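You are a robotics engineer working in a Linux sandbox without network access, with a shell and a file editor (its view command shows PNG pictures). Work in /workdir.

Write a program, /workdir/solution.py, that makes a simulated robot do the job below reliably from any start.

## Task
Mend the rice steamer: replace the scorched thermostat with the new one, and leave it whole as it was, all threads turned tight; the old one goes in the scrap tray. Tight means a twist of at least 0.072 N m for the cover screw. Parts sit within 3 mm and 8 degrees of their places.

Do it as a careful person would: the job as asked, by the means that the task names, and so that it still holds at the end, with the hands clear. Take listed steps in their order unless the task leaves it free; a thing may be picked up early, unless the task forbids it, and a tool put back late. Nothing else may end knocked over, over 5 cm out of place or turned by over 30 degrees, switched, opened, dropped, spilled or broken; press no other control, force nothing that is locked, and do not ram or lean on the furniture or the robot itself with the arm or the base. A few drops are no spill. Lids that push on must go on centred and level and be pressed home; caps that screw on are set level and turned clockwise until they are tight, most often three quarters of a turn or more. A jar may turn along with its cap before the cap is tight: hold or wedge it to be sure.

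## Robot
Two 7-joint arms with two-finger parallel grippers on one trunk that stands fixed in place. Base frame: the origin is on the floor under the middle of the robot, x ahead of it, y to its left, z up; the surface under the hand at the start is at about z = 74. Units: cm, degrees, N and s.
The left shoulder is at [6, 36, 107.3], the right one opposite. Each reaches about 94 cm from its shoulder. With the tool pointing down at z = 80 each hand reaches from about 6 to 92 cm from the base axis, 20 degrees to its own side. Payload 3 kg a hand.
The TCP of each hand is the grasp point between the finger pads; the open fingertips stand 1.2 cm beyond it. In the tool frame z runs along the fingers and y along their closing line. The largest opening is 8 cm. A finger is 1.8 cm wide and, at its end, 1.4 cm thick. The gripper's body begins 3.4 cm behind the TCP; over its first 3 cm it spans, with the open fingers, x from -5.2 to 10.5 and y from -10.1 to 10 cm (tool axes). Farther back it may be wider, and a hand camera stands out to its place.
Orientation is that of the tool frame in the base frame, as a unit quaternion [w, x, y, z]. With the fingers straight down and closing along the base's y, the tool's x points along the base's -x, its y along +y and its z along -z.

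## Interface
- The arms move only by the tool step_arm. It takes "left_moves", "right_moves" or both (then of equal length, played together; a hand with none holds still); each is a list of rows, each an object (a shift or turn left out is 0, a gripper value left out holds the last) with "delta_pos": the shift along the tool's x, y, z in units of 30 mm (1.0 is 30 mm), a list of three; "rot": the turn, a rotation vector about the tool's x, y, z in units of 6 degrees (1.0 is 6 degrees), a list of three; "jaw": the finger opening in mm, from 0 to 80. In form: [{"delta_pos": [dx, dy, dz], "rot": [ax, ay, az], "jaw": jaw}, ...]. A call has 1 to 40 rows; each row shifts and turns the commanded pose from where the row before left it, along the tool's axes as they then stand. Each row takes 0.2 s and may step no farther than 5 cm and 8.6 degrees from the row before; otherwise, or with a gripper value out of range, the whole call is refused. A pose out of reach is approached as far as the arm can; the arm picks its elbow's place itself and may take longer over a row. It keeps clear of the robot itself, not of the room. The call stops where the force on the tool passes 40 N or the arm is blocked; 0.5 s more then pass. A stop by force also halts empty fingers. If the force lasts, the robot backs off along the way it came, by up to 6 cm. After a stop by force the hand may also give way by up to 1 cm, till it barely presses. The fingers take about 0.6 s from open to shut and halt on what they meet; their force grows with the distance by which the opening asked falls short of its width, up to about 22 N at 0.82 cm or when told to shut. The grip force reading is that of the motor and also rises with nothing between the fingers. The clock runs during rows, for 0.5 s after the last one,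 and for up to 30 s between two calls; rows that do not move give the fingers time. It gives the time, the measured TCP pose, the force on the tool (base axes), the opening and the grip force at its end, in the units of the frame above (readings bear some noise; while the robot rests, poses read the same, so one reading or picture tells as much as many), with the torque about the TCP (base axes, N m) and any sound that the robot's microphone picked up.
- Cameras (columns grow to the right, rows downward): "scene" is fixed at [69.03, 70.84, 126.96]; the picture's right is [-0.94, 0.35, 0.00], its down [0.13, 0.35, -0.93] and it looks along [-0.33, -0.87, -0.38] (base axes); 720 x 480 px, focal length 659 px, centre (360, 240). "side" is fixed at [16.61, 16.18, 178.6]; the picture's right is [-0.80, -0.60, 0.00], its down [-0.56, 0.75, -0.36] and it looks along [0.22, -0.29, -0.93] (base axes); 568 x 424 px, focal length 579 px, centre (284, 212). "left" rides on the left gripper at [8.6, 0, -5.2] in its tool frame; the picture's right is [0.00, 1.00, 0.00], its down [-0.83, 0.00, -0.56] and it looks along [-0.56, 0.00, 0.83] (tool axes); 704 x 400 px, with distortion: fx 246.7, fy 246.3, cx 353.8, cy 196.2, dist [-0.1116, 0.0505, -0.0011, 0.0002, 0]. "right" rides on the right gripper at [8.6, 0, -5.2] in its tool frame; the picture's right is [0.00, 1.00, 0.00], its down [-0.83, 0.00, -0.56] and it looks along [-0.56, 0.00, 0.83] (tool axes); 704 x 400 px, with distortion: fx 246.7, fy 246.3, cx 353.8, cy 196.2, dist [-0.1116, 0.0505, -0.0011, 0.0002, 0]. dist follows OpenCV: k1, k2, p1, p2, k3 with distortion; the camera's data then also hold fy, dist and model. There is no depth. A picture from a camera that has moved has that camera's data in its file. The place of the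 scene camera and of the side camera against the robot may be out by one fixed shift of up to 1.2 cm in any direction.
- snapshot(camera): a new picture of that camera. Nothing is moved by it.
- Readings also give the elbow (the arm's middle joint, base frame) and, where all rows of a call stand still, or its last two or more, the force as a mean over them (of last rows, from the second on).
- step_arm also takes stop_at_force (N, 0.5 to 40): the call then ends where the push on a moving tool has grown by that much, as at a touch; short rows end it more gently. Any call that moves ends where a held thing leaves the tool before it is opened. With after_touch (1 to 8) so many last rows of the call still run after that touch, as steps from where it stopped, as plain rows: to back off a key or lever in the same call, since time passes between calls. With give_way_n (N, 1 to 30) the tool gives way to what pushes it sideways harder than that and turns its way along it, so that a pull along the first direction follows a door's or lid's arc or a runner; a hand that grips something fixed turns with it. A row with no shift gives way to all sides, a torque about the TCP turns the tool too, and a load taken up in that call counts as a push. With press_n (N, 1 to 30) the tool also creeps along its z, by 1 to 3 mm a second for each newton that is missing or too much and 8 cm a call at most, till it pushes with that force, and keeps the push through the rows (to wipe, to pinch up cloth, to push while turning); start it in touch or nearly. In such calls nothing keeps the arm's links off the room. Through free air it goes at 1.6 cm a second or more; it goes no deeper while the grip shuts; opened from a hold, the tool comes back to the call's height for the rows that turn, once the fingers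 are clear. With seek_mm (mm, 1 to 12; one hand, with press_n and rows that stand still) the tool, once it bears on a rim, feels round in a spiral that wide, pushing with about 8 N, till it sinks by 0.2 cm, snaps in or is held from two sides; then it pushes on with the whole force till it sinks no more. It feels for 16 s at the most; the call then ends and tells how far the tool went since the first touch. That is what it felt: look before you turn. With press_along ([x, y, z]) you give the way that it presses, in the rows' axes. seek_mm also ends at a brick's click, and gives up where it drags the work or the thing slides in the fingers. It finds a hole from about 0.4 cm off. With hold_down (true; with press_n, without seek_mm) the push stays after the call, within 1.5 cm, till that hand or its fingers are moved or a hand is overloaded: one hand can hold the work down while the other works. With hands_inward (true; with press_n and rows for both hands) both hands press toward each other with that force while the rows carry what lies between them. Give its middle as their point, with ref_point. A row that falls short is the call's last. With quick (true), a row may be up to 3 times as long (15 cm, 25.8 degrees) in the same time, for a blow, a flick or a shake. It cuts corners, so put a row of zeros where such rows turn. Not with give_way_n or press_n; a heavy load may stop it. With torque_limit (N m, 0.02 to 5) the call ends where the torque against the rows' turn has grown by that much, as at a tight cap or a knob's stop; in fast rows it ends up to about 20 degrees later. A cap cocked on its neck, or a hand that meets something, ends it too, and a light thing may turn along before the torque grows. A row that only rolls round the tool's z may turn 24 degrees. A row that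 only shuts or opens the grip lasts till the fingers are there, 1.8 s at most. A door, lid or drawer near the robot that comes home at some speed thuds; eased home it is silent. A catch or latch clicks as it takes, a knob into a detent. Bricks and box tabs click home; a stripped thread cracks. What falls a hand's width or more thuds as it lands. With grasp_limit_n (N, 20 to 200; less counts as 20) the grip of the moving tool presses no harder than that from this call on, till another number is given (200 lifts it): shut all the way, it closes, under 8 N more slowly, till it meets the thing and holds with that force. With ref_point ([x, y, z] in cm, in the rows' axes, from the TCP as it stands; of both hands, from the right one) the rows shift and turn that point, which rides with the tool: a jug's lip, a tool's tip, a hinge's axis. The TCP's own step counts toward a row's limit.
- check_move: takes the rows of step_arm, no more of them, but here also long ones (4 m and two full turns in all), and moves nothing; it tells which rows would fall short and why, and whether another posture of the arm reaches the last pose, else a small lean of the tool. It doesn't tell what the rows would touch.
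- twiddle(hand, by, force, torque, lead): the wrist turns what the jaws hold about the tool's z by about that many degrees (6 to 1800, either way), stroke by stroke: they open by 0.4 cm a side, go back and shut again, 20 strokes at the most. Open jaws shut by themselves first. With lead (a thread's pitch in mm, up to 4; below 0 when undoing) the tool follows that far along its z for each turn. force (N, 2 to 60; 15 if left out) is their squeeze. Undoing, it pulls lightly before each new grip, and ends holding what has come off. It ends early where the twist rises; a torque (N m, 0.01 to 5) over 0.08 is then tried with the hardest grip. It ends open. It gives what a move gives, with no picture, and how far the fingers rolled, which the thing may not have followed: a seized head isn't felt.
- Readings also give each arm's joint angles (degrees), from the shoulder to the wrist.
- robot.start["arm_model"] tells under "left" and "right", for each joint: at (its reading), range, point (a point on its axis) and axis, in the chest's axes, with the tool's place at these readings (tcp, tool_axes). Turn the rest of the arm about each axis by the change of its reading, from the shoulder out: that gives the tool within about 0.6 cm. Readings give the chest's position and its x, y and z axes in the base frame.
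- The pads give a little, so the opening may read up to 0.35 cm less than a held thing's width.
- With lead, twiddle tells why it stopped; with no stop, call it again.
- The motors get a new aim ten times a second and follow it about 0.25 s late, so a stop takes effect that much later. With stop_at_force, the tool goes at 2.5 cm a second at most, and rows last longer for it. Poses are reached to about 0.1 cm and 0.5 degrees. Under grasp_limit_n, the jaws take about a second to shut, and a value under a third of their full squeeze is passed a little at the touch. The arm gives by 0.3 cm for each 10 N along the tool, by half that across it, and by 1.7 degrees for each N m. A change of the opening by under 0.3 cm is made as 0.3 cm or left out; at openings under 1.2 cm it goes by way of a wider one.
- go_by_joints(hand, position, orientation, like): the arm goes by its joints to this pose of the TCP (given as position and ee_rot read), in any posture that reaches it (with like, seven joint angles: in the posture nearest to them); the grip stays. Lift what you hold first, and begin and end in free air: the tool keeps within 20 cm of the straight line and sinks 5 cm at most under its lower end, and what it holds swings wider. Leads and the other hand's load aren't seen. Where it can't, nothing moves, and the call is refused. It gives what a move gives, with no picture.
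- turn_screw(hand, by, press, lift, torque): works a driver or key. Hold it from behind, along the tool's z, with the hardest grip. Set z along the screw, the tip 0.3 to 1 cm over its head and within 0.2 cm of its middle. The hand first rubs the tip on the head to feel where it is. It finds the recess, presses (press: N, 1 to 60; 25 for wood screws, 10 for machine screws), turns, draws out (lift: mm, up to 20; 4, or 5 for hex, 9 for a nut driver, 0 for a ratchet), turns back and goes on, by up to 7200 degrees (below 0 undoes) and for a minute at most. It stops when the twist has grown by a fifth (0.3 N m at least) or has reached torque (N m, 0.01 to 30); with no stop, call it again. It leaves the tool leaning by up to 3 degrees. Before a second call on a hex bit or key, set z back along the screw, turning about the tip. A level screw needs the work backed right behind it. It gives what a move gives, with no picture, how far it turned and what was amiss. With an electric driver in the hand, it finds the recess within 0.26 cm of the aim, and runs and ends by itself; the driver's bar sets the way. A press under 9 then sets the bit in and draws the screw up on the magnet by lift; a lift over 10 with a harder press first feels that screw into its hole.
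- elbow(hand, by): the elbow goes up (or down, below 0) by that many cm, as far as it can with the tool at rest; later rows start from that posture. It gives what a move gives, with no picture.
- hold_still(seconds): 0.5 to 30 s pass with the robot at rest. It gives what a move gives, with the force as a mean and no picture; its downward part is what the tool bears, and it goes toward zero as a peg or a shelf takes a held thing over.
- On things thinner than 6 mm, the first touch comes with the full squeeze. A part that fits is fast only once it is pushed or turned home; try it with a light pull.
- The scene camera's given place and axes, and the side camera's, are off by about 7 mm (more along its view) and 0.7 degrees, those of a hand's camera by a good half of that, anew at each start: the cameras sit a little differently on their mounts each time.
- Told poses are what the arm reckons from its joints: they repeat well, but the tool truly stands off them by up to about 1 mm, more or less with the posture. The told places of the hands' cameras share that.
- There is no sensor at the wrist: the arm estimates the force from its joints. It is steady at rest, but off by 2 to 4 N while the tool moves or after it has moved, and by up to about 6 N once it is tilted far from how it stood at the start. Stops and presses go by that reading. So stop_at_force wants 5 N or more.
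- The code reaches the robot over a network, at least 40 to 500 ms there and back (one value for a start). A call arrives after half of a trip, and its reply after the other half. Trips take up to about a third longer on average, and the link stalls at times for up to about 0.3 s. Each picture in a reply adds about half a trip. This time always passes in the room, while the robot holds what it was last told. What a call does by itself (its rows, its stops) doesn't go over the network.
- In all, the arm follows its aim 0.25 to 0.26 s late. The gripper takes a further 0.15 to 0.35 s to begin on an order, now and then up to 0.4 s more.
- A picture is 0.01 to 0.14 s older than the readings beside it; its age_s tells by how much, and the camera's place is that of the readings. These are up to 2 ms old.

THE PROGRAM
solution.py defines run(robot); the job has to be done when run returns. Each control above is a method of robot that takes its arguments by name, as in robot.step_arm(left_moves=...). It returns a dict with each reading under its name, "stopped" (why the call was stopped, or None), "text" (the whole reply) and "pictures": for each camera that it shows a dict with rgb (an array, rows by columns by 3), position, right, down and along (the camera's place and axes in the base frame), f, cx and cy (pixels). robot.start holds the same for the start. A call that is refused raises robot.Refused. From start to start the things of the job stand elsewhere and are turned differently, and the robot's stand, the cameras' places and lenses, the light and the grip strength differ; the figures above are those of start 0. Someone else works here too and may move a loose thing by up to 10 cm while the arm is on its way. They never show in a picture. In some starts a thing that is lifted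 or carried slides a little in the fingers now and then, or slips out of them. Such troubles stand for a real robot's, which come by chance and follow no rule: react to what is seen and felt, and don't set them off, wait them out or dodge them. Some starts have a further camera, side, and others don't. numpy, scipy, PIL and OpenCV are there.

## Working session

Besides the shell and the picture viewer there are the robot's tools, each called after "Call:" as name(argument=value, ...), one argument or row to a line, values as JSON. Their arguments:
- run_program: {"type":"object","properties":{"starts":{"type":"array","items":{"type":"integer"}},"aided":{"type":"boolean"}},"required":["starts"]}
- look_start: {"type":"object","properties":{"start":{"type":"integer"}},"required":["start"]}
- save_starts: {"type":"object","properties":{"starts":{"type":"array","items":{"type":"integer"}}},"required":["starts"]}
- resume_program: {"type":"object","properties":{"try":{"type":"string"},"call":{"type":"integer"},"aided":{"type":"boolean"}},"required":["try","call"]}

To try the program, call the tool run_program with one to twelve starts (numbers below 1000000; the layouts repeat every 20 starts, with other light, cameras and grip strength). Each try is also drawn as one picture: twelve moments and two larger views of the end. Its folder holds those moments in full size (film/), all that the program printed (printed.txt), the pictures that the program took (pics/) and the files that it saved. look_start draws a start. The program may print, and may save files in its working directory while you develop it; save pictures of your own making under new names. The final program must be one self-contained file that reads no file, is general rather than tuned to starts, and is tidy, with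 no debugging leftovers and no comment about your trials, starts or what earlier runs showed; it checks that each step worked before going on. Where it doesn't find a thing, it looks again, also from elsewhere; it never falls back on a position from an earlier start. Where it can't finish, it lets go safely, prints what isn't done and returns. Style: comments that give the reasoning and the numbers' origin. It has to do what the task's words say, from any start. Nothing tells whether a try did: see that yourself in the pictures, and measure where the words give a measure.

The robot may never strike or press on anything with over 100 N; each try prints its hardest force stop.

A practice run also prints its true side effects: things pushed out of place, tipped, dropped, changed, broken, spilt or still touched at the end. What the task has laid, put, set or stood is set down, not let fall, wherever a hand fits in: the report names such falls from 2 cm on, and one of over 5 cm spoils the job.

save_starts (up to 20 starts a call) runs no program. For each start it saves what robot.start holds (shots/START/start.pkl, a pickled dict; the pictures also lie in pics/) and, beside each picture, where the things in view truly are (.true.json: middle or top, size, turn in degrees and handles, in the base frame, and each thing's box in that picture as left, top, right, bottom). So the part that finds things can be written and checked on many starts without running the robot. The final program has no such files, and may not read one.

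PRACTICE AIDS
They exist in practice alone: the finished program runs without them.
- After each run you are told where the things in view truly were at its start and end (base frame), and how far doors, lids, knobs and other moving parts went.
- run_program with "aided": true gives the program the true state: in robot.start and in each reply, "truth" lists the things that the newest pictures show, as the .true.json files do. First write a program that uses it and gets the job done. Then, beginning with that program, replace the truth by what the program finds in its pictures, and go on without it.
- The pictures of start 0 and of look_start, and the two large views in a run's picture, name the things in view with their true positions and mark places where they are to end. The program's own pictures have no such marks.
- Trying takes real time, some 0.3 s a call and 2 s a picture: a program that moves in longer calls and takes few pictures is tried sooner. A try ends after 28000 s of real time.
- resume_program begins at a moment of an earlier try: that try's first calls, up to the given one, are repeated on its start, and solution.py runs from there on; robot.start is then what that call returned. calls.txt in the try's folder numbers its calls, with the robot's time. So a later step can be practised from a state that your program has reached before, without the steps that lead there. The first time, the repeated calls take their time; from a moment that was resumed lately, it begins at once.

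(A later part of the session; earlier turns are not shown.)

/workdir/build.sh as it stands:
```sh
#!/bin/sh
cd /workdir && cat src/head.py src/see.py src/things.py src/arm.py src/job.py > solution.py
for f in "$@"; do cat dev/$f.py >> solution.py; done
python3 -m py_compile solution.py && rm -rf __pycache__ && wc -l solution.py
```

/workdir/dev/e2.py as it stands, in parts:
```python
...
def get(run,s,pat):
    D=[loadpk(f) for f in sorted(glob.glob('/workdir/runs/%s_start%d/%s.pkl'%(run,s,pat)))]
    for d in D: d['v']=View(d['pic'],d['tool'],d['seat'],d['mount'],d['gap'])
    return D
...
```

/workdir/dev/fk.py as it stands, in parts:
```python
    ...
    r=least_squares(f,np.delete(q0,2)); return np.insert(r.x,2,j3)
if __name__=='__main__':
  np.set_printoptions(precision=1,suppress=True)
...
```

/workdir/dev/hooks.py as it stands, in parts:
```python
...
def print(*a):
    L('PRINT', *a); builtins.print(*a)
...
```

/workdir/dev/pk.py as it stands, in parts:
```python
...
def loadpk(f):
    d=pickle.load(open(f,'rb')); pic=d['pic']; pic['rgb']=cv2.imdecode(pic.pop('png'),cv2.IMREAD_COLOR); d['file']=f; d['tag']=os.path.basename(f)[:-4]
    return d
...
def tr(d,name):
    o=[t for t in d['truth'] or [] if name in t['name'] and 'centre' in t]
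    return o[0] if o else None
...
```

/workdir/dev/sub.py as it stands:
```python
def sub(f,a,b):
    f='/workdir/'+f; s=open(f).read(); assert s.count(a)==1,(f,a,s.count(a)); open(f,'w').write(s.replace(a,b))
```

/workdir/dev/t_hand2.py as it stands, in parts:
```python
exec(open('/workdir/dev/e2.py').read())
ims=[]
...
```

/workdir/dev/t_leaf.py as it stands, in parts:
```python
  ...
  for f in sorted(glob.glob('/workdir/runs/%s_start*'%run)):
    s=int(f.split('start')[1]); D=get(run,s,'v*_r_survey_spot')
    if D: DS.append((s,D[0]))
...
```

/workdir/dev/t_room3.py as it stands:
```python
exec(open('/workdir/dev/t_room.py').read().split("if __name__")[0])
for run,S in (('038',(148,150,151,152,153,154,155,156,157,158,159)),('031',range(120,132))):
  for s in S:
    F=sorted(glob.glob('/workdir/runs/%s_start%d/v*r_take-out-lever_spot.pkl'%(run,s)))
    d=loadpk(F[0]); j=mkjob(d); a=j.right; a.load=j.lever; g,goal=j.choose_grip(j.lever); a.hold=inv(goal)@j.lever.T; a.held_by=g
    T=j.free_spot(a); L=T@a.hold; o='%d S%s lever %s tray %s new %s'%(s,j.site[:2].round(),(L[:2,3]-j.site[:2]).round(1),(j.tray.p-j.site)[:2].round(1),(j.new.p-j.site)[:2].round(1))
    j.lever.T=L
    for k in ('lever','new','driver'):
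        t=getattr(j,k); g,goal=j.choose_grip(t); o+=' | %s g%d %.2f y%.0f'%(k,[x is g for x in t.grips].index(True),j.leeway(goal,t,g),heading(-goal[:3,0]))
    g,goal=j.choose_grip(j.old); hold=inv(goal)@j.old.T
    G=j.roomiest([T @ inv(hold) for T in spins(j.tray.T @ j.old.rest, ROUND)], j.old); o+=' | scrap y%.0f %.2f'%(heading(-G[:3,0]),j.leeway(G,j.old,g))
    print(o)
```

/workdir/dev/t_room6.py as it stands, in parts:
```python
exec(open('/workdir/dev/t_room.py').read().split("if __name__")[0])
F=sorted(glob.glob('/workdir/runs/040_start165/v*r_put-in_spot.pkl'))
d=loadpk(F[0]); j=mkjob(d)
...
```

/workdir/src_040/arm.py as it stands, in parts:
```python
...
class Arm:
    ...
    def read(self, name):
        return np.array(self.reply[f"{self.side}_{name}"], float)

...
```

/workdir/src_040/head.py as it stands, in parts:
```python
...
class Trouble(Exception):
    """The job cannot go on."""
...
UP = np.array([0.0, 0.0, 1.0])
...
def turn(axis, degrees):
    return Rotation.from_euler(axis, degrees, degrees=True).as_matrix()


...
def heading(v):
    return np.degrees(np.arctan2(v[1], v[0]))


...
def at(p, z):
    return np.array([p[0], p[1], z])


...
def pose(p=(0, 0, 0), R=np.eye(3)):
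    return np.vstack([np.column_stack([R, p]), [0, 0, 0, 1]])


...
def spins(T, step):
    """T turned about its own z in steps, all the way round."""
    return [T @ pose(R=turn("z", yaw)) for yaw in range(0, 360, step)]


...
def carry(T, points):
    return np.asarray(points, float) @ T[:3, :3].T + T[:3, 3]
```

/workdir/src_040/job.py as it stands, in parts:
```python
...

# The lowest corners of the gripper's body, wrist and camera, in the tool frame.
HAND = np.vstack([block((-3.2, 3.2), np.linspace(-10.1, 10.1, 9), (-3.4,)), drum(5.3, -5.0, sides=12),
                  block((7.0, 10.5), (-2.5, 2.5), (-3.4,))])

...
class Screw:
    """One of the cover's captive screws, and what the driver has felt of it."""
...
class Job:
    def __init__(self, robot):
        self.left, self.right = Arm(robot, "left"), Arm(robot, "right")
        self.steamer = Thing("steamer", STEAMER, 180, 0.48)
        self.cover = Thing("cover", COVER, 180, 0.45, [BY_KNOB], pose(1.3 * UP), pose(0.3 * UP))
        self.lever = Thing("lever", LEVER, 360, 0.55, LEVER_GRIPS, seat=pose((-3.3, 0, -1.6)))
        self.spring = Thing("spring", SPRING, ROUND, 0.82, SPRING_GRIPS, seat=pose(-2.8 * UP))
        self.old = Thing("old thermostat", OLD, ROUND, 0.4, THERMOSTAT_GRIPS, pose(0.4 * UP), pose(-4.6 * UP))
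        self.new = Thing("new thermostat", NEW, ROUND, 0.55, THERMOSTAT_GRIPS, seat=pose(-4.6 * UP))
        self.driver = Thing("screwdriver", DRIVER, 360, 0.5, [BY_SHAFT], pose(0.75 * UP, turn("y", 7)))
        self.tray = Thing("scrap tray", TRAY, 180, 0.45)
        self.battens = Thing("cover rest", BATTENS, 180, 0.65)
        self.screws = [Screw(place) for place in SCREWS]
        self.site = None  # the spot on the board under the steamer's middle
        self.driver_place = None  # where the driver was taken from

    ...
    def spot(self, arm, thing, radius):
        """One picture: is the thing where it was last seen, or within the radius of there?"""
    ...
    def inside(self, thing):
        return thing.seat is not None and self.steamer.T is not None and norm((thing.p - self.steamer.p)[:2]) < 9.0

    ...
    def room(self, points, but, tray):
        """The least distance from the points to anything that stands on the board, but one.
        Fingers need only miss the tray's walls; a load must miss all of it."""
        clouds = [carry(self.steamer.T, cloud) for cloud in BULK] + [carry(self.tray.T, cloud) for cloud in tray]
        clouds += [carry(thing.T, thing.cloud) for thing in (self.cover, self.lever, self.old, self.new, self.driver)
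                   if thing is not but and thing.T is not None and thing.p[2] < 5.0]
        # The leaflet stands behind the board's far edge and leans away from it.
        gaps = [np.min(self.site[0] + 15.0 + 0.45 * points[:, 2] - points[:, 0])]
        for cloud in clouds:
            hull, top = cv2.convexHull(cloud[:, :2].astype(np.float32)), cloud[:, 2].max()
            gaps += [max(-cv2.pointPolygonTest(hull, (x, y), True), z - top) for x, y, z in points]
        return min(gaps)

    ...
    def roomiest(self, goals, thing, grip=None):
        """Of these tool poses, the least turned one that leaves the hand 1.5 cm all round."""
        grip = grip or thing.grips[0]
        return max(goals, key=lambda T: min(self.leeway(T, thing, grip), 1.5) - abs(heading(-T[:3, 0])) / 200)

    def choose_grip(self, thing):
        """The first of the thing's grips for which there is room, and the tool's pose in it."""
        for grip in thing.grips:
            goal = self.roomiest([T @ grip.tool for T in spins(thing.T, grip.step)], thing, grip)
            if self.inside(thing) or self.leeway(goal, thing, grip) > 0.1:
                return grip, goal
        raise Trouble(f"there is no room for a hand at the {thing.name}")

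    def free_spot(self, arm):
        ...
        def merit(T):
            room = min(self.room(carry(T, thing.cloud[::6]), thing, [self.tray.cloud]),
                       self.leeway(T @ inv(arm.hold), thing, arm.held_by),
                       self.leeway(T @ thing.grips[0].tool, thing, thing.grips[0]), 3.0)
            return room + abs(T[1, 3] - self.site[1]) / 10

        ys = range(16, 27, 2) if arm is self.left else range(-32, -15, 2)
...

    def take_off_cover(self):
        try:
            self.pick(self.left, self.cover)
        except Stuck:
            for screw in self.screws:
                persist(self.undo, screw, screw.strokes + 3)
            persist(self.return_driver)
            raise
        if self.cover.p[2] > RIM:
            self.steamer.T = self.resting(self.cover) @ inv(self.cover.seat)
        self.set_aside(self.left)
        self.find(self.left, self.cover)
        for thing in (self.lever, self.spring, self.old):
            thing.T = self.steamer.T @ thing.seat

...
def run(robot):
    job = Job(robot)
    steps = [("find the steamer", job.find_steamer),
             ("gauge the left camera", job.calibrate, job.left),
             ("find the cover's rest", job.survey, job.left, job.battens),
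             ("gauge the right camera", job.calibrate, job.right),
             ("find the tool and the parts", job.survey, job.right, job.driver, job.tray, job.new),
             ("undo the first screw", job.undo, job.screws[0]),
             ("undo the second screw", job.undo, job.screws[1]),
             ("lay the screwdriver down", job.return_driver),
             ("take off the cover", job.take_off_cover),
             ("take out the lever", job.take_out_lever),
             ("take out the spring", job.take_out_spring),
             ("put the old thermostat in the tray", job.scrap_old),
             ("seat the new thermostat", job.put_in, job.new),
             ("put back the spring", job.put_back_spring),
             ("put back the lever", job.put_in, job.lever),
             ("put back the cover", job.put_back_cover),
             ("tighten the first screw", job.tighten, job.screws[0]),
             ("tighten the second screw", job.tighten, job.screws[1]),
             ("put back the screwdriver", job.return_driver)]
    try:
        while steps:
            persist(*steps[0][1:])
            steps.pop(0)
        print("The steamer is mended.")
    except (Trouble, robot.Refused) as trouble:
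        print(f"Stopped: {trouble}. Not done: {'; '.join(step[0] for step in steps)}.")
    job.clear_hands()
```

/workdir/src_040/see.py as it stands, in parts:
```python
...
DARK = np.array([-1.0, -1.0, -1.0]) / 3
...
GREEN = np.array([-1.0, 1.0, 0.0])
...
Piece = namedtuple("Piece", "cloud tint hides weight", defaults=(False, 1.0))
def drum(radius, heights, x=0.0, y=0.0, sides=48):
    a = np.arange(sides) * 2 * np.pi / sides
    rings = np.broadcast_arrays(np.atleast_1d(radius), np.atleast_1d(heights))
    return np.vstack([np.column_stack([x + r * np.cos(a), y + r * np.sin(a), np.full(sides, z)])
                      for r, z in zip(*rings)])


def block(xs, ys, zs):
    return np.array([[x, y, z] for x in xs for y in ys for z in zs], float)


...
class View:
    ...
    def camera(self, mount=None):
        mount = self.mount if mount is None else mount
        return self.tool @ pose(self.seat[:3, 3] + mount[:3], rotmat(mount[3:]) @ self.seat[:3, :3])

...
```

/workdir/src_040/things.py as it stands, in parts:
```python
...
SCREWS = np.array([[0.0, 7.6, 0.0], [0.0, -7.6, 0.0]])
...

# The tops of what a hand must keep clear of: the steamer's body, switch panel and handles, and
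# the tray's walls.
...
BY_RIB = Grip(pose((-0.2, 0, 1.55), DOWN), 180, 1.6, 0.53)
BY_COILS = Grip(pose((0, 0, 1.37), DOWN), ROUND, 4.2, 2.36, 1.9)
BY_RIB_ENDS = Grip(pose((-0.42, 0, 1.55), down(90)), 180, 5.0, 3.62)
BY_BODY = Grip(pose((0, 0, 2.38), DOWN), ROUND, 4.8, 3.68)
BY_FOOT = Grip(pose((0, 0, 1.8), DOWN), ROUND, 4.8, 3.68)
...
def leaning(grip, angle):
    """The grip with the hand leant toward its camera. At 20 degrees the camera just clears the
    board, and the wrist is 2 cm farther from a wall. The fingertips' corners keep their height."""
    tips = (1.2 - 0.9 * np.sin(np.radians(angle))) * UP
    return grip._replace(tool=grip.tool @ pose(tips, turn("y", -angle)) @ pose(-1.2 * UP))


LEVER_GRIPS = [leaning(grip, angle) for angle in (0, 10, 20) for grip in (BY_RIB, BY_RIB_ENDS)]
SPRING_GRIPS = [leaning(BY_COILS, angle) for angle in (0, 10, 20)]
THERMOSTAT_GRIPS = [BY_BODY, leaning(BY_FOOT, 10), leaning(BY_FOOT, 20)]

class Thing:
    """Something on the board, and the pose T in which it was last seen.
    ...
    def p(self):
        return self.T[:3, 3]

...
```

```bash
cd /workdir && cat > dev/p41.py <<'EOF'
exec(open('/workdir/dev/sub.py').read())
sub('src/things.py','''# The tops of what a hand must keep clear of''','''# The leaflet stands on the green table, 1.2 cm under the board's top, and leans back. This is its lowest strip.
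SHEET = pose(-1.2 * UP, turn("y", 27))
LEAFLET = [Piece(carry(SHEET, block((0.0,), (-21.0, 21.0), (0.0, 7.0))), -GREEN - DARK)]

# The tops of what a hand must keep clear of''')
sub('src/things.py','''    """The grip with the hand leant toward its camera. At 20 degrees the camera just clears the
    board, and the wrist is 2 cm farther from a wall. The fingertips' corners keep their height."""''',
'''    """The grip with the hand leant toward its camera. At 30 degrees the camera just clears the
    board, and the hand's back is 3 cm farther from a wall. The fingertips' corners keep their height."""''')
sub('src/things.py','''LEVER_GRIPS = [leaning(grip, angle) for angle in (0, 10, 20) for grip in (BY_RIB, BY_RIB_ENDS)]
SPRING_GRIPS = [leaning(BY_COILS, angle) for angle in (0, 10, 20)]
THERMOSTAT_GRIPS = [BY_BODY, leaning(BY_FOOT, 10), leaning(BY_FOOT, 20)]''',
'''LEVER_GRIPS = [leaning(grip, angle) for angle in (0, 10, 20, 30) for grip in (BY_RIB, BY_RIB_ENDS)]
SPRING_GRIPS = [leaning(BY_COILS, angle) for angle in (0, 10, 20, 30)]
THERMOSTAT_GRIPS = [BY_BODY] + [leaning(BY_FOOT, angle) for angle in (10, 20, 30)]''')
sub('src/job.py','''# The lowest corners of the gripper's body, wrist and camera, in the tool frame.
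HAND = np.vstack([block((-3.2, 3.2), np.linspace(-10.1, 10.1, 9), (-3.4,)), drum(5.3, -5.0, sides=12),
                  block((7.0, 10.5), (-2.5, 2.5), (-3.4,))])''',
'''# Corners of the gripper's body, and of the motor and the camera before and behind it, in the tool frame.
HAND = np.vstack([block((-2.1, 2.1), np.linspace(-10.1, 10.1, 9), (-3.4, -9.0)),
                  block((-5.3, 7.3, 11.0), (-2.2, 0.0, 2.2), (-4.2,))])''')
sub('src/job.py','''        self.screws = [Screw(place) for place in SCREWS]
''','''        self.leaflet = Thing("leaflet", LEAFLET, 60, 0.45)  # it faces the robot, within 30 degrees
        self.screws = [Screw(place) for place in SCREWS]
''')
sub('src/job.py','''        # The leaflet stands behind the board's far edge and leans away from it.
        gaps = [np.min(self.site[0] + 15.0 + 0.45 * points[:, 2] - points[:, 0])]
''','''        behind, aside, _ = carry(inv(self.leaflet.T @ SHEET), points).T
        gaps = [np.maximum(-behind - 0.4, np.abs(aside) - 28.0).min()]  # its ends are seen only roughly
''')
sub('src/job.py','''        """The first of the thing's grips for which there is room, and the tool's pose in it."""
        for grip in thing.grips:
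            goal = self.roomiest([T @ grip.tool for T in spins(thing.T, grip.step)], thing, grip)
            if self.inside(thing) or self.leeway(goal, thing, grip) > 0.1:
                return grip, goal
        raise Trouble(f"there is no room for a hand at the {thing.name}")
''','''        """The thing's first grip that leaves the hand 0.7 cm, or else the one that leaves it most,
        and the tool's pose in it."""
        tight = []
        for grip in thing.grips:
            goal = self.roomiest([T @ grip.tool for T in spins(thing.T, grip.step)], thing, grip)
            leeway = self.leeway(goal, thing, grip)
            if self.inside(thing) or leeway > 0.7:
                return grip, goal
            tight.append((leeway, grip, goal))
        leeway, grip, goal = max(tight, key=lambda choice: choice[0])
        if leeway < -0.5:  # the sizes are rounded up by about that much
            raise Trouble(f"there is no room for a hand at the {thing.name}")
        return grip, goal
''')
sub('src/job.py','''            return room + abs(T[1, 3] - self.site[1]) / 10
''','''            x, y, _ = T[:3, 3] - self.site
            return room + abs(y) / 10 - abs(x) / 100
''')
sub('src/job.py','''    def take_off_cover(self):''','''    def find_leaflet(self):
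        """Unless it is seen farther off, the hands keep clear of all that is behind the board."""
        self.leaflet.T, nearest = (pose(self.site + (x, -26, 0)) for x in (20, 16))
        if not self.spot(self.right, self.leaflet, 12.0) or self.leaflet.p[0] < nearest[0, 3]:
            self.leaflet.T = nearest

    def take_off_cover(self):''')
sub('src/job.py','''             ("undo the first screw"''','''             ("find the leaflet", job.find_leaflet),
             ("undo the first screw"''')
EOF
python3 dev/p41.py && cat > dev/t_room.py <<'EOF'
exec(open('/workdir/dev/e2.py').read())
class R: pass
def mkjob(d,run=None,s=None):
    import types
    Arm.__init__=lambda s,r,side: setattr(s,'side',side)
    j=Job(None)
    for k,T in d['things'].items(): getattr(j,k).T=T
    j.site=at(j.steamer.p,0)
    if run:
        v=get(run,s,'v*_r_survey_spot')[0]['v']; j.right.look=lambda: v; j.right.load=None; j.find_leaflet()
    return j
if __name__=='__main__':
  for run,S in (('031',range(120,132)),('033',(132,133,134,135,136,137,138,139,142,146,148,149)),('040',(146,152,153,155,157,159,160,161,162,163,164,165)),('029',(104,))):
    for s in S:
        o=str(s)
        for pat,k in (('v*r_undo_spot','driver'),('v*r_tighten_spot','driver'),('v*r_put-in_spot','new'),('v*r_put-in_spot','lever'),('v*put-back-cover_spot','cover')):
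            F=sorted(glob.glob('/workdir/runs/%s_start%d/%s.pkl'%(run,s,pat)))
            if not F or not k: continue
            d=loadpk(F[0]); j=mkjob(d,run,s); t=getattr(j,k)
            if k=='new':
                L=tr(d,'new th')
                if L: t.T=pose(at(L['centre'],0))
                o+=' %s leaf %s %.0f'%((t.p-j.site)[:2].round(1),(j.leaflet.p-j.site)[:2].round(1),heading(j.leaflet.T[:3,0]))
            g,goal=j.choose_grip(t)
            o+=' | %s g%d %.1f y%.0f'%(k[:3],[x is g for x in t.grips].index(True),j.leeway(goal,t,g),heading(-goal[:3,0]))
        print(o)
EOF
python3 dev/t_room.py
```

```text
120 | dri g0 1.4 y90 | dri g0 1.4 y89 [  7.4 -19.9] leaf [ 17.9 -30.3] 3 | new g0 1.9 y-0 | lev g0 1.1 y0 | cov g0 2.0 y0
121 | dri g0 1.4 y89 | dri g0 1.4 y89 [  3.2 -16.6] leaf [ 21.3 -24.7] -5 | new g0 1.0 y75 | lev g0 2.6 y0 | cov g0 2.0 y-0
122 | dri g0 1.4 y89 | dri g0 1.4 y89 [  9.3 -18.7] leaf [ 22.4 -26.2] -9 | new g0 1.9 y-0 | lev g0 2.5 y-0 | cov g0 2.2 y0
123 | dri g0 1.4 y89 | dri g0 1.4 y90 [  8.3 -18.2] leaf [ 18.2 -26.7] -4 | new g0 1.9 y-15 | lev g0 2.6 y-0 | cov g0 2.2 y0
124 | dri g0 1.4 y89 | dri g0 1.4 y89 [ 11.9 -20.5] leaf [ 17.4 -25.7] -2 | new g0 3.5 y-0 | lev g0 2.6 y0 | cov g0 1.8 y-0
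125 | dri g0 1.4 y90 | dri g0 1.4 y89 [  6.3 -20.3] leaf [ 23.6 -28.2] 8 | new g0 2.8 y-15 | lev g0 1.0 y-0 | cov g0 2.2 y0
126 | dri g0 1.4 y89 | dri g0 1.4 y89 [ 11.6 -20. ] leaf [ 21.8 -27.5] -10 | new g0 4.4 y-0 | lev g0 2.3 y-0 | cov g0 2.1 y0
127 | dri g0 2.3 y89 | dri g0 2.0 y90 [ 10.8 -16.9] leaf [ 22.  -28.3] 2 | new g0 1.8 y-0 | lev g0 3.0 y-0 | cov g0 2.1 y-0
128 | dri g0 1.4 y89 | dri g0 1.4 y90 [  6.3 -19.4] leaf [ 22.7 -27.2] -0 | new g0 2.1 y-15 | lev g0 1.1 y0 | cov g0 2.1 y0
129 | dri g0 1.4 y89 | dri g0 1.4 y89 [ 10.8 -18.6] leaf [ 23.6 -16.9] -16 | new g0 2.8 y-0 | lev g0 2.5 y-0 | cov g0 2.1 y0
130 | dri g0 1.4 y90 | dri g0 1.4 y89 [  4.4 -17.2] leaf [ 19.3 -17.4] -6 | new g0 1.0 y-30 | lev g0 2.6 y-0 | cov g0 2.0 y0
131 | dri g0 1.4 y89 | dri g0 1.4 y89 [  5.9 -16.7] leaf [ 17.8 -30.2] 4 | new g0 0.9 y75 | lev g0 2.6 y-0 | cov g0 1.9 y0
132 | dri g0 1.4 y90 | dri g0 1.4 y89 [  8.3 -19.1] leaf [ 18.1 -26.7] -6 | new g0 1.6 y-0 | lev g0 2.4 y-0 | cov g0 2.1 y0
133 | dri g0 1.4 y89 | dri g0 1.4 y90 [  5.  -21.4] leaf [ 19.7 -29.6] 7 | new g0 2.8 y-15 | lev g0 1.1 y-0 | cov g0 2.0 y-0
134 | dri g0 2.3 y89 | dri g0 2.2 y89 [  7.8 -19.4] leaf [ 21.2 -26. ] 5 | new g0 1.6 y-0 | lev g1 1.5 y90 | cov g0 2.1 y0
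135 | dri g0 1.4 y89 | dri g0 1.4 y89 [  5.7 -19.2] leaf [ 22.8 -26.9] -12 | new g0 1.6 y-15 | lev g0 1.0 y-0 | cov g0 2.0 y0
136 | dri g0 1.4 y89 | dri g0 1.4 y89 [ 10.2 -17.3] leaf [ 20.2 -24.5] -12 | new g0 1.5 y-0 | lev g0 2.7 y0 | cov g0 2.1 y-0
137 | dri g0 1.4 y90 | dri g0 1.4 y89 [  3.3 -21.3] leaf [ 17.3 -28.4] -4 | new g0 3.0 y-30 | lev g0 1.1 y0 | cov g0 2.1 y-0
138 | dri g0 1.4 y90 | dri g0 1.4 y89 [  9.6 -20.5] leaf [ 21.4 -24.9] 14 | new g0 3.6 y-0 | lev g0 2.6 y0 | cov g0 2.0 y-0
139 | dri g0 1.4 y89 | dri g0 1.4 y90 [  7.8 -19.8] leaf [ 23.3 -22.7] -1 | new g0 1.9 y-0 | lev g0 1.6 y-0 | cov g0 2.1 y-0
142 | dri g0 1.4 y89 | dri g0 1.4 y90 [  9.2 -18.6] leaf [ 22.6 -25.8] -9 | new g0 1.8 y-0 | lev g0 2.6 y-0 | cov g0 2.1 y-0
146 | dri g0 1.4 y89 [ 11.7 -19.9] leaf [ 21.8 -27.2] -9 | new g0 4.4 y-0 | lev g0 2.3 y0
148 | dri g0 1.4 y89 [  9.6 -10.6] leaf [ 22.7 -27.1] -0 | new g1 0.8 y135 | lev g0 1.0 y-0
149 | dri g0 1.4 y90 | dri g0 1.4 y89 [ 10.9 -18.3] leaf [ 22.3 -20.7] -15 | new g0 2.7 y-0 | lev g0 2.3 y-0 | cov g0 2.3 y0
146 | dri g0 1.4 y89 | dri g0 1.4 y90 [  4.9 -13.8] leaf [ 21.7 -27.6] -9 | new g1 1.1 y105 | lev g0 2.8 y-0 | cov g0 2.2 y-1
152 | dri g0 1.4 y90 | dri g0 1.4 y90 [  8.3 -19. ] leaf [ 18.  -26.6] -6 | new g0 1.5 y-0 | lev g0 2.5 y0 | cov g0 2.1 y0
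153 | dri g0 1.4 y90 [  7.6 -12.3] leaf [ 19.7 -29.7] 7 | new g1 0.9 y120 | lev g0 1.1 y0
155 | dri g0 1.4 y89 | dri g0 1.4 y90 [  5.7 -19.2] leaf [ 22.8 -26.7] -12 | new g0 1.7 y-15 | lev g0 1.1 y0 | cov g0 2.1 y-0
157 | dri g0 1.4 y89 | dri g0 1.4 y89 [  3.3 -21.2] leaf [ 17.  -28.9] -4 | new g0 3.0 y-30 | lev g0 1.0 y-0 | cov g0 2.2 y0
159 | dri g0 1.4 y90 | dri g0 1.4 y89 [  7.8 -19.7] leaf [ 23.3 -16.5] 0 | new g0 1.9 y-0 | lev g0 1.7 y-0 | cov g0 2.0 y-1
160 | dri g0 1.4 y89 | dri g0 1.4 y90 [  7.4 -19.9] leaf [ 17.8 -30.4] 3 | new g0 1.8 y-0 | lev g0 1.0 y-0 | cov g0 2.2 y0
161 | dri g0 1.4 y90 | dri g0 1.4 y90 [  3.3 -16.6] leaf [ 21.2 -25.2] -5 | new g0 1.0 y75 | lev g0 2.7 y-0 | cov g0 2.1 y0
162 | dri g0 1.4 y90 [  8.3 -10.2] leaf [ 22.7 -25.9] -9 | new g2 0.7 y135 | lev g0 2.8 y0
163 | dri g0 1.4 y89 | dri g0 1.4 y90 [  8.3 -18.2] leaf [ 18.4 -25.6] -4 | new g0 1.9 y-15 | lev g0 2.5 y-0 | cov g0 2.0 y0
164 | dri g0 1.4 y90 | dri g0 1.4 y90 [ 11.3 -20.5] leaf [ 16.8 -25.4] -2 | new g0 3.4 y-0 | lev g0 2.7 y0 | cov g0 2.1 y-0
165 | dri g0 1.4 y90 [  9.5 -12.8] leaf [ 23.6 -28.2] 8 | new g0 1.2 y120 | lev g0 1.1 y0
104 | dri g0 1.4 y90 | dri g0 1.4 y90 [  6.6 -13.6] leaf [ 16.7 -25.3] -2 | new g1 1.4 y120 | lev g0 2.7 y-0 | cov g0 2.1 y-0
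```

```bash
cd /workdir && sed -i "s/j=mkjob(d); a=j.right/j=mkjob(d,run,s); a=j.right/" dev/t_room3.py && python3 dev/t_room3.py && ./build.sh hooks
```

```text
148 S[53. 13.] lever [  1. -32.] tray [-10.2 -25.4] new [  6.1 -19.3] | lever g0 2.24 y-0 | new g0 1.92 y-15 | driver g0 1.45 y90 | scrap y0 2.20
150 S[48.  8.] lever [  5. -32.] tray [-10.  -25.4] new [  4.3 -17.1] | lever g0 2.95 y0 | new g0 0.98 y-30 | driver g0 1.45 y89 | scrap y0 2.20
151 S[53.  3.] lever [  3. -32.] tray [-10.  -25.3] new [  5.8 -16.6] | lever g0 2.95 y-0 | new g0 0.98 y90 | driver g0 1.45 y89 | scrap y0 2.20
152 S[58.  3.] lever [  3. -32.] tray [-10.2 -25.3] new [  8.1 -19. ] | lever g0 2.43 y-0 | new g0 1.43 y-0 | driver g0 1.44 y90 | scrap y-0 2.20
153 S[58.  8.] lever [  1. -32.] tray [-10.1 -25.4] new [  5.1 -21.4] | lever g0 1.05 y-0 | new g0 2.81 y-15 | driver g0 1.44 y90 | scrap y-0 2.20
154 S[58.  8.] lever [  5. -32.] tray [ -4.5 -24. ] new [  8.1 -19.3] | lever g0 1.05 y-0 | new g0 1.71 y-0 | driver g0 2.02 y89 | scrap y-42 1.71
155 S[53.  4.] lever [  1. -32.] tray [-10.1 -25.3] new [  5.8 -19.1] | lever g0 2.15 y-0 | new g0 1.59 y-15 | driver g0 1.47 y89 | scrap y0 2.20
156 S[53.  8.] lever [  3. -32.] tray [-10.1 -25.4] new [ 10.3 -17.4] | lever g0 2.95 y-0 | new g0 1.67 y-0 | driver g0 1.44 y89 | scrap y-0 2.20
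157 S[53.  8.] lever [  1. -32.] tray [-10.2 -25.6] new [  3.2 -21.4] | lever g0 1.05 y0 | new g0 2.98 y-30 | driver g0 1.45 y89 | scrap y-0 2.20
158 S[58.  8.] lever [  3. -32.] tray [-10.  -25.5] new [  9.7 -20.5] | lever g0 2.95 y0 | new g0 3.59 y-0 | driver g0 1.44 y89 | scrap y-0 2.20
159 S[48. 13.] lever [  3. -32.] tray [-10.1 -25.3] new [  7.8 -19.6] | lever g0 1.77 y-0 | new g0 1.77 y-0 | driver g0 1.47 y90 | scrap y-0 2.20
120 S[48.  8.] lever [  3. -32.] tray [-10.  -25.4] new [  7.4 -19.9] | lever g0 1.35 y-0 | new g0 1.84 y-0 | driver g0 1.47 y89 | scrap y0 2.20
121 S[58.  8.] lever [  3. -32.] tray [-10.1 -25.4] new [  3.2 -16.5] | lever g0 2.95 y-0 | new g0 0.98 y75 | driver g0 1.45 y89 | scrap y-0 2.20
122 S[48. 13.] lever [  3. -32.] tray [-10.2 -25.4] new [  9.2 -18.6] | lever g0 2.95 y-0 | new g0 1.81 y-0 | driver g0 1.45 y89 | scrap y0 2.20
123 S[58.  3.] lever [  3. -32.] tray [-10.1 -25.4] new [  8.2 -18.3] | lever g0 2.95 y-0 | new g0 2.04 y-15 | driver g0 1.44 y90 | scrap y0 2.20
124 S[57. 14.] lever [  5. -32.] tray [ -9.4 -25.7] new [ 11.9 -20.7] | lever g0 2.95 y-0 | new g0 3.40 y-0 | driver g0 1.45 y89 | scrap y-0 2.20
125 S[53.  8.] lever [  1. -32.] tray [-10.  -25.4] new [  6.3 -20.4] | lever g0 1.88 y-0 | new g0 2.93 y-15 | driver g0 1.46 y89 | scrap y-0 2.20
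126 S[58. 13.] lever [  3. -32.] tray [-10.1 -25.4] new [ 11.6 -20. ] | lever g0 2.95 y-0 | new g0 4.43 y-0 | driver g0 1.46 y89 | scrap y-0 2.20
127 S[58. 14.] lever [  7. -32.] tray [ -4.7 -24.4] new [ 10.9 -17. ] | lever g0 2.95 y-0 | new g0 1.88 y-0 | driver g0 2.02 y90 | scrap y7 2.10
128 S[53. 13.] lever [  1. -32.] tray [-10.2 -25.4] new [  6.1 -19.4] | lever g0 2.16 y0 | new g0 2.04 y-15 | driver g0 1.46 y90 | scrap y0 2.20
129 S[48. 14.] lever [  3. -32.] tray [-10.  -25.4] new [ 10.9 -18.5] | lever g0 2.95 y-0 | new g0 2.85 y-0 | driver g0 1.44 y89 | scrap y-0 2.20
130 S[48.  8.] lever [  5. -32.] tray [-10.1 -25.4] new [  4.3 -17.1] | lever g0 2.95 y-0 | new g0 0.98 y-30 | driver g0 1.46 y89 | scrap y-0 2.20
131 S[53.  3.] lever [  3. -32.] tray [-10.  -25.4] new [  5.9 -16.6] | lever g0 2.95 y-0 | new g0 0.98 y90 | driver g0 1.45 y89 | scrap y-0 2.20
1322 solution.py
```

Call:
run_program(
  starts=[153,162,165,148,146,104,166,167,168,169,170,171],
  aided=true,
)

```text
start 153: the program ran to its end; ended at 1222 s after 676 calls; force stops 0; side effects: none; picture: runs/041_start153/film.png
truly, at the start (base frame, cm): new thermostat middle [62.9, -12.9, 77.1], turned 127.0 degrees; rice steamer bottom cover middle [57.8, 8.5, 90.7], turned -90.0 degrees; cover screw middle [57.8, 16.1, 89.9], turned -90.0 degrees; cover screw middle [57.8, 0.9, 89.9], turned -90.0 degrees; scrap top [47.8, -17.0, 75.6], turned -90.0 degrees; upturned rice steamer middle [56.7, 8.5, 82.9], turned -90.0 degrees; scrap tray middle [47.8, -17.0, 76.6], turned -90.0 degrees; rice steamer job board middle [54.8, 8.5, 75.1], turned -90.0 degrees; rice steamer leaflet middle [87.0, -20.1, 87.3], turned -83.0 degrees; stubby screwdriver middle [41.8,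 0.0, 76.8], turned -90.0 degrees
truly, at the end (base frame, cm): new thermostat middle [58.0, 8.3, 87.1], turned 143.0 degrees; rice steamer bottom cover middle [58.0, 8.2, 90.7], turned -90.0 degrees; cover screw middle [58.0, 15.9, 89.9], turned -92.0 degrees; cover screw middle [58.0, 0.7, 89.9], turned -110.0 degrees; scorched thermostat middle [48.1, -17.1, 77.5], turned -91.0 degrees; scrap top [47.8, -17.0, 75.6], turned -90.0 degrees; scrap tray middle [47.8, -17.0, 76.6], turned -90.0 degrees; rice steamer leaflet middle [87.0, -20.1, 87.3], turned -83.0 degrees; upturned rice steamer middle [57.0, 8.3, 82.9], turned -90.0 degrees; stubby screwdriver middle [41.8, 0.1, 76.8], turned -90.0 degrees
The steamer is mended.

start 162: the program ran to its end; ended at 853 s after 479 calls; force stops 0; side effects: none; picture: runs/041_start162/film.png
truly, at the start (base frame, cm): new thermostat middle [57.2, -5.2, 77.1], turned 92.0 degrees; rice steamer bottom cover middle [47.8, 13.5, 90.7], turned -90.0 degrees; cover screw middle [47.8, 21.1, 89.9], turned -90.0 degrees; cover screw middle [47.8, 5.9, 89.9], turned -90.0 degrees; scrap top [37.8, -12.0, 75.6], turned -90.0 degrees; scrap tray middle [37.8, -12.0, 76.6], turned -90.0 degrees; upturned rice steamer middle [46.7, 13.5, 82.9], turned -90.0 degrees; rice steamer leaflet middle [79.6, -13.9, 87.3], turned -99.0 degrees; stubby screwdriver middle [31.8, 5.0, 76.8], turned -90.0 degrees; rice steamer job board middle [44.8, 13.5, 75.1], turned -90.0 degrees
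truly, at the end (base frame, cm): new thermostat middle [57.2, -5.2, 77.1], turned 92.0 degrees; thermostat spring middle [36.9, 39.4, 75.8], turned -90.0 degrees; switch lever middle [50.9, -18.5, 75.8], turned -90.0 degrees; rice steamer bottom cover middle [50.4, 36.9, 77.1], turned -90.0 degrees; cover screw middle [50.4, 44.5, 76.3], turned 158.0 degrees; cover screw middle [50.4, 29.3, 76.3], turned 137.0 degrees; scorched thermostat middle [48.5, 14.2, 87.1], turned 156.0 degrees; scrap top [37.8, -12.0, 75.6], turned -90.0 degrees; rice steamer leaflet middle [79.6, -13.9, 87.3], turned -99.0 degrees; scrap tray middle [37.8, -12.0, 76.6], turned -90.0 degrees; upturned rice steamer middle [46.9, 13.3, 82.9], turned -90.0 degrees; rice steamer job board middle [44.8, 13.5, 75.1], turned -90.0 degrees
Trying again: the old thermostat slipped out of the fingers.
Trying again: the fingers did not close on the old thermostat.
Trying again: the fingers did not close on the old thermostat.
Trying again: the fingers did not close on the old thermostat.
Trying again: the fingers did not close on the old thermostat.
Stopped: the fingers did not close on the old thermostat. Not done: put the old thermostat in the tray; seat the new thermostat; put back the spring; put back the lever; put back the cover; tighten the first screw; tighten the second screw; put back the screwdriver.

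start 165: the program ran to its end; ended at 1185 s after 690 calls; force stops 0; side effects: none; picture: runs/041_start165/film.png
truly, at the start (base frame, cm): new thermostat middle [59.2, -11.9, 77.1], turned -19.0 degrees; rice steamer bottom cover middle [52.8, 8.5, 90.7], turned -90.0 degrees; cover screw middle [52.8, 16.1, 89.9], turned -90.0 degrees; cover screw middle [52.8, 0.9, 89.9], turned -90.0 degrees; scrap top [42.8, -17.0, 75.6], turned -90.0 degrees; upturned rice steamer middle [51.7, 8.5, 82.9], turned -90.0 degrees; rice steamer job board middle [49.8, 8.5, 75.1], turned -90.0 degrees; scrap tray middle [42.8, -17.0, 76.6], turned -90.0 degrees
truly, at the end (base frame, cm): new thermostat middle [53.1, 8.5, 87.1], turned -19.0 degrees; rice steamer bottom cover middle [53.0, 8.5, 90.7], turned -90.0 degrees; cover screw middle [53.1, 16.0, 89.9], turned -120.0 degrees; cover screw middle [53.0, 0.8, 89.9], turned -108.0 degrees; scorched thermostat middle [43.0, -16.8, 77.5], turned -90.0 degrees; scrap top [42.8, -17.0, 75.6], turned -90.0 degrees; scrap tray middle [42.8, -17.0, 76.6], turned -90.0 degrees; rice steamer leaflet middle [85.7, -18.5, 87.3], turned -82.0 degrees; upturned rice steamer middle [52.0, 8.4, 82.9], turned -90.0 degrees
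The steamer is mended.

start 148: the program ran to its end; ended at 1297 s after 738 calls; force stops 0; side effects: none; picture: runs/041_start148/film.png
truly, at the start (base frame, cm): new thermostat middle [59.1, -5.9, 77.1], turned 124.0 degrees; rice steamer bottom cover middle [52.8, 13.5, 90.7], turned -90.0 degrees; cover screw middle [52.8, 21.1, 89.9], turned -90.0 degrees; scrap top [42.8, -12.0, 75.6], turned -90.0 degrees; upturned rice steamer middle [51.7, 13.5, 82.9], turned -90.0 degrees; rice steamer job board middle [49.8, 13.5, 75.1], turned -90.0 degrees; stubby screwdriver middle [36.8, 5.0, 76.8], turned -90.0 degrees; scrap tray middle [42.8, -12.0, 76.6], turned -90.0 degrees
truly, at the end (base frame, cm): new thermostat middle [52.9, 13.5, 87.1], turned 139.0 degrees; rice steamer bottom cover middle [52.9, 13.5, 90.7], turned -91.0 degrees; cover screw middle [52.9, 21.0, 89.9], turned 155.0 degrees; cover screw middle [52.9, 5.8, 89.9], turned 143.0 degrees; scorched thermostat middle [43.1, -12.0, 77.5], turned -90.0 degrees; scrap top [42.8, -12.0, 75.6], turned -90.0 degrees; scrap tray middle [42.8, -12.0, 76.6], turned -90.0 degrees; upturned rice steamer middle [51.8, 13.4, 82.9], turned -90.0 degrees; rice steamer leaflet middle [85.0, -13.9, 87.3], turned -90.0 degrees; rice steamer job board middle [49.8, 13.5, 75.1], turned -90.0 degrees
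The steamer is mended.

start 146: the program ran to its end; ended at 1397 s after 743 calls; force stops 0; side effects: none; picture: runs/041_start146/film.png
truly, at the start (base frame, cm): new thermostat middle [69.5, -6.5, 77.1], turned -108.0 degrees; rice steamer bottom cover middle [57.8, 13.5, 90.7], turned -90.0 degrees; cover screw middle [57.8, 21.1, 89.9], turned -90.0 degrees; cover screw middle [57.8, 5.9, 89.9], turned -90.0 degrees; scrap top [47.8, -12.0, 75.6], turned -90.0 degrees; upturned rice steamer middle [56.7, 13.5, 82.9], turned -90.0 degrees; scrap tray middle [47.8, -12.0, 76.6], turned -90.0 degrees; rice steamer job board middle [54.8, 13.5, 75.1], turned -90.0 degrees; stubby screwdriver middle [41.8, 5.0, 76.8], turned -90.0 degrees
truly, at the end (base frame, cm): new thermostat middle [57.9, 13.5, 87.1], turned -106.0 degrees; rice steamer bottom cover middle [58.0, 13.4, 90.7], turned -91.0 degrees; cover screw middle [58.0, 21.0, 89.9], turned -128.0 degrees; cover screw middle [57.9, 5.8, 89.9], turned -140.0 degrees; scorched thermostat middle [48.0, -11.9, 77.5], turned -90.0 degrees; scrap top [47.8, -12.0, 75.6], turned -90.0 degrees; scrap tray middle [47.8, -12.0, 76.6], turned -90.0 degrees; upturned rice steamer middle [56.9, 13.4, 82.9], turned -90.0 degrees; rice steamer job board middle [54.8, 13.5, 75.1], turned -90.0 degrees; rice steamer leaflet middle [89.0, -15.5, 87.3], turned -99.0 degrees
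Trying again: the screwdriver slipped out of the fingers.
Trying again: the new thermostat first had to be moved into the open.
The steamer is mended.

start 104: the program ran to its end; ended at 1251 s after 719 calls; force stops 0; side effects: none; picture: runs/041_start104/film.png
truly, at the start (base frame, cm): new thermostat middle [69.1, -6.9, 77.1], turned 45.0 degrees; rice steamer bottom cover middle [57.8, 13.5, 90.7], turned -90.0 degrees; cover screw middle [57.8, 21.1, 89.9], turned -90.0 degrees; cover screw middle [57.8, 5.9, 89.9], turned -90.0 degrees; scrap top [47.8, -12.0, 75.6], turned -90.0 degrees; upturned rice steamer middle [56.7, 13.5, 82.9], turned -90.0 degrees; rice steamer job board middle [54.8, 13.5, 75.1], turned -90.0 degrees; rice steamer leaflet middle [84.0, -11.9, 87.3], turned -92.0 degrees; stubby screwdriver middle [41.8, 5.0, 76.8], turned -90.0 degrees; scrap tray middle [47.8, -12.0, 76.6], turned -90.0 degrees
truly, at the end (base frame, cm): new thermostat middle [58.1, 13.4, 87.1], turned 44.0 degrees; rice steamer bottom cover middle [58.1, 13.5, 90.7], turned -91.0 degrees; cover screw middle [58.1, 21.0, 89.9], turned -101.0 degrees; cover screw middle [58.0, 5.8, 89.9], turned 162.0 degrees; scorched thermostat middle [48.2, -12.0, 77.5], turned -90.0 degrees; scrap top [47.8, -12.0, 75.6], turned -90.0 degrees; scrap tray middle [47.8, -12.0, 76.6], turned -90.0 degrees; upturned rice steamer middle [57.0, 13.4, 82.9], turned -90.0 degrees; rice steamer leaflet middle [84.0, -11.9, 87.3], turned -92.0 degrees; rice steamer job board middle [54.9, 13.5, 75.1], turned -90.0 degrees
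Trying again: the fingers did not close on the lever.
The steamer is mended.

start 166: the program ran to its end; ended at 1484 s after 729 calls; force stops 0; side effects: none; picture: runs/041_start166/film.png
truly, at the start (base frame, cm): new thermostat middle [69.5, -6.5, 77.1], turned -108.0 degrees; rice steamer bottom cover middle [57.8, 13.5, 90.7], turned -90.0 degrees; cover screw middle [57.8, 21.1, 89.9], turned -90.0 degrees; cover screw middle [57.8, 5.9, 89.9], turned -90.0 degrees; scrap top [47.8, -12.0, 75.6], turned -90.0 degrees; upturned rice steamer middle [56.7, 13.5, 82.9], turned -90.0 degrees; rice steamer leaflet middle [89.0, -15.5, 87.3], turned -99.0 degrees; scrap tray middle [47.8, -12.0, 76.6], turned -90.0 degrees; rice steamer job board middle [54.8, 13.5, 75.1], turned -90.0 degrees
truly, at the end (base frame, cm): new thermostat middle [58.1, 13.6, 87.1], turned -111.0 degrees; rice steamer bottom cover middle [58.1, 13.5, 90.7], turned -90.0 degrees; cover screw middle [58.1, 21.1, 89.9], turned -170.0 degrees; cover screw middle [58.0, 5.9, 89.9], turned -39.0 degrees; scorched thermostat middle [48.0, -11.9, 77.5], turned -90.0 degrees; scrap top [47.8, -12.0, 75.6], turned -90.0 degrees; scrap tray middle [47.8, -12.0, 76.6], turned -90.0 degrees; upturned rice steamer middle [57.0, 13.5, 82.9], turned -90.0 degrees; rice steamer job board middle [54.9, 13.5, 75.1], turned -90.0 degrees; rice steamer leaflet middle [89.0, -15.5, 87.3], turned -99.0 degrees
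Trying again: the fingers did not close on the lever.
The steamer is mended.

start 167: the program ran to its end; ended at 1565 s after 768 calls; force stops 0; side effects: none; picture: runs/041_start167/film.png
truly, at the start (base frame, cm): new thermostat middle [68.7, -3.4, 77.1], turned -47.0 degrees; rice steamer bottom cover middle [57.8, 13.5, 90.7], turned -90.0 degrees; cover screw middle [57.8, 21.1, 89.9], turned -90.0 degrees; cover screw middle [57.8, 5.9, 89.9], turned -90.0 degrees; scrap top [53.1, -10.9, 75.6], turned 82.0 degrees; scrap tray middle [53.1, -10.9, 76.6], turned 82.0 degrees; upturned rice steamer middle [56.7, 13.5, 82.9], turned -90.0 degrees; stubby screwdriver middle [41.8, 5.0, 76.8], turned -90.0 degrees; rice steamer job board middle [54.8, 13.5, 75.1], turned -90.0 degrees; rice steamer leaflet middle [89.1, -14.5, 87.3], turned -88.0 degrees
truly, at the end (base frame, cm): new thermostat middle [57.9, 13.6, 87.1], turned -48.0 degrees; rice steamer bottom cover middle [57.9, 13.5, 90.7], turned -90.0 degrees; cover screw middle [58.0, 21.1, 89.9], turned 164.0 degrees; cover screw middle [57.9, 5.9, 89.9], turned -130.0 degrees; scorched thermostat middle [53.4, -10.8, 77.5], turned -84.0 degrees; scrap top [53.1, -10.9, 75.6], turned 82.0 degrees; scrap tray middle [53.1, -10.9, 76.6], turned 82.0 degrees; upturned rice steamer middle [56.9, 13.5, 82.9], turned -91.0 degrees; rice steamer job board middle [54.8, 13.5, 75.1], turned -90.0 degrees; rice steamer leaflet middle [89.1, -14.5, 87.3], turned -88.0 degrees
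The steamer is mended.

start 168: the program ran to its end; ended at 1382 s after 733 calls; force stops 0; side effects: none; picture: runs/041_start168/film.png
truly, at the start (base frame, cm): new thermostat middle [59.1, -5.9, 77.1], turned 124.0 degrees; rice steamer bottom cover middle [52.8, 13.5, 90.7], turned -90.0 degrees; cover screw middle [52.8, 21.1, 89.9], turned -90.0 degrees; cover screw middle [52.8, 5.9, 89.9], turned -90.0 degrees; scrap top [42.8, -12.0, 75.6], turned -90.0 degrees; scrap tray middle [42.8, -12.0, 76.6], turned -90.0 degrees; upturned rice steamer middle [51.7, 13.5, 82.9], turned -90.0 degrees; stubby screwdriver middle [36.8, 5.0, 76.8], turned -90.0 degrees; rice steamer job board middle [49.8, 13.5, 75.1], turned -90.0 degrees; rice steamer leaflet middle [85.0, -13.8, 87.3], turned -90.0 degrees
truly, at the end (base frame, cm): rice steamer bottom cover middle [53.0, 13.2, 90.7], turned -90.0 degrees; cover screw middle [53.0, 20.8, 89.9], turned 161.0 degrees; cover screw middle [53.1, 5.6, 89.9], turned -43.0 degrees; scorched thermostat middle [43.0, -12.1, 77.5], turned -90.0 degrees; scrap top [42.8, -12.0, 75.6], turned -90.0 degrees; scrap tray middle [42.8, -12.0, 76.6], turned -90.0 degrees; upturned rice steamer middle [52.0, 13.2, 82.9], turned -90.0 degrees; rice steamer leaflet middle [85.0, -13.8, 87.3], turned -90.0 degrees; rice steamer job board middle [49.9, 13.5, 75.1], turned -90.0 degrees
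The steamer is mended.

start 169: the program ran to its end; ended at 1315 s after 704 calls; force stops 0; side effects: none; picture: runs/041_start169/film.png
truly, at the start (base frame, cm): new thermostat middle [58.8, -5.0, 77.1], turned 168.0 degrees; rice steamer bottom cover middle [47.8, 13.5, 90.7], turned -90.0 degrees; cover screw middle [47.8, 21.1, 89.9], turned -90.0 degrees; cover screw middle [47.8, 5.9, 89.9], turned -90.0 degrees; scrap top [37.8, -12.0, 75.6], turned -90.0 degrees; rice steamer leaflet middle [79.3, -10.0, 87.3], turned -105.0 degrees; upturned rice steamer middle [46.7, 13.5, 82.9], turned -90.0 degrees; scrap tray middle [37.8, -12.0, 76.6], turned -90.0 degrees; rice steamer job board middle [44.8, 13.5, 75.1], turned -90.0 degrees
truly, at the end (base frame, cm): new thermostat middle [48.1, 13.4, 87.1], turned 168.0 degrees; rice steamer bottom cover middle [48.0, 13.3, 90.7], turned -90.0 degrees; cover screw middle [48.1, 20.9, 89.9], turned 178.0 degrees; cover screw middle [48.0, 5.7, 89.9], turned -117.0 degrees; scorched thermostat middle [38.1, -12.0, 77.5], turned -90.0 degrees; scrap top [37.8, -12.0, 75.6], turned -90.0 degrees; scrap tray middle [37.8, -12.0, 76.6], turned -90.0 degrees; rice steamer leaflet middle [79.3, -10.0, 87.3], turned -105.0 degrees; upturned rice steamer middle [47.0, 13.3, 82.9], turned -90.0 degrees; rice steamer job board middle [44.9, 13.5, 75.1], turned -90.0 degrees
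The steamer is mended.

start 170: the program ran to its end; ended at 1255 s after 707 calls; force stops 0; side effects: none; picture: runs/041_start170/film.png
truly, at the start (base frame, cm): new thermostat middle [52.2, -8.7, 77.1], turned 78.0 degrees; rice steamer bottom cover middle [47.8, 8.5, 90.7], turned -90.0 degrees; cover screw middle [47.8, 16.1, 89.9], turned -90.0 degrees; cover screw middle [47.8, 0.9, 89.9], turned -90.0 degrees; scrap top [37.8, -17.0, 75.6], turned -90.0 degrees; rice steamer leaflet middle [76.1, -14.0, 87.3], turned -96.0 degrees; upturned rice steamer middle [46.7, 8.5, 82.9], turned -90.0 degrees; scrap tray middle [37.8, -17.0, 76.6], turned -90.0 degrees; rice steamer job board middle [44.8, 8.5, 75.1], turned -90.0 degrees
truly, at the end (base frame, cm): new thermostat middle [47.9, 8.6, 87.1], turned 85.0 degrees; rice steamer bottom cover middle [47.9, 8.6, 90.7], turned -90.0 degrees; cover screw middle [47.9, 16.1, 89.9], turned -121.0 degrees; cover screw middle [47.9, 0.9, 89.9], turned -132.0 degrees; scorched thermostat middle [37.9, -16.9, 77.5], turned -89.0 degrees; scrap top [37.8, -17.0, 75.6], turned -90.0 degrees; rice steamer leaflet middle [76.1, -14.0, 87.3], turned -96.0 degrees; scrap tray middle [37.8, -17.0, 76.6], turned -90.0 degrees; upturned rice steamer middle [46.8, 8.5, 82.9], turned -90.0 degrees
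Trying again: the new thermostat first had to be moved into the open.
The steamer is mended.

start 171: the program ran to its end; ended at 1419 s after 721 calls; force stops 0; side effects: none; picture: runs/041_start171/film.png
truly, at the start (base frame, cm): new thermostat middle [58.7, -13.2, 77.1], turned 16.0 degrees; rice steamer bottom cover middle [52.8, 3.5, 90.7], turned -90.0 degrees; cover screw middle [52.8, 11.1, 89.9], turned -90.0 degrees; scrap top [42.8, -22.0, 75.6], turned -90.0 degrees; upturned rice steamer middle [51.7, 3.5, 82.9], turned -90.0 degrees; scrap tray middle [42.8, -22.0, 76.6], turned -90.0 degrees; rice steamer leaflet middle [80.0, -25.6, 87.3], turned -86.0 degrees; rice steamer job board middle [49.8, 3.5, 75.1], turned -90.0 degrees; stubby screwdriver middle [36.8, -5.0, 76.8], turned -90.0 degrees
truly, at the end (base frame, cm): new thermostat middle [53.0, 3.2, 87.1], turned -59.0 degrees; rice steamer bottom cover middle [52.9, 3.2, 90.7], turned -90.0 degrees; cover screw middle [53.0, 10.8, 89.9], turned -113.0 degrees; cover screw middle [53.0, -4.4, 89.9], turned -114.0 degrees; scorched thermostat middle [43.0, -22.1, 77.5], turned -91.0 degrees; scrap top [42.8, -22.0, 75.6], turned -90.0 degrees; scrap tray middle [42.8, -22.0, 76.6], turned -90.0 degrees; rice steamer leaflet middle [80.0, -25.6, 87.3], turned -86.0 degrees; upturned rice steamer middle [51.9, 3.2, 82.9], turned -90.0 degrees; stubby screwdriver middle [36.7, -4.9, 76.8], turned -89.0 degrees
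The steamer is mended.
```

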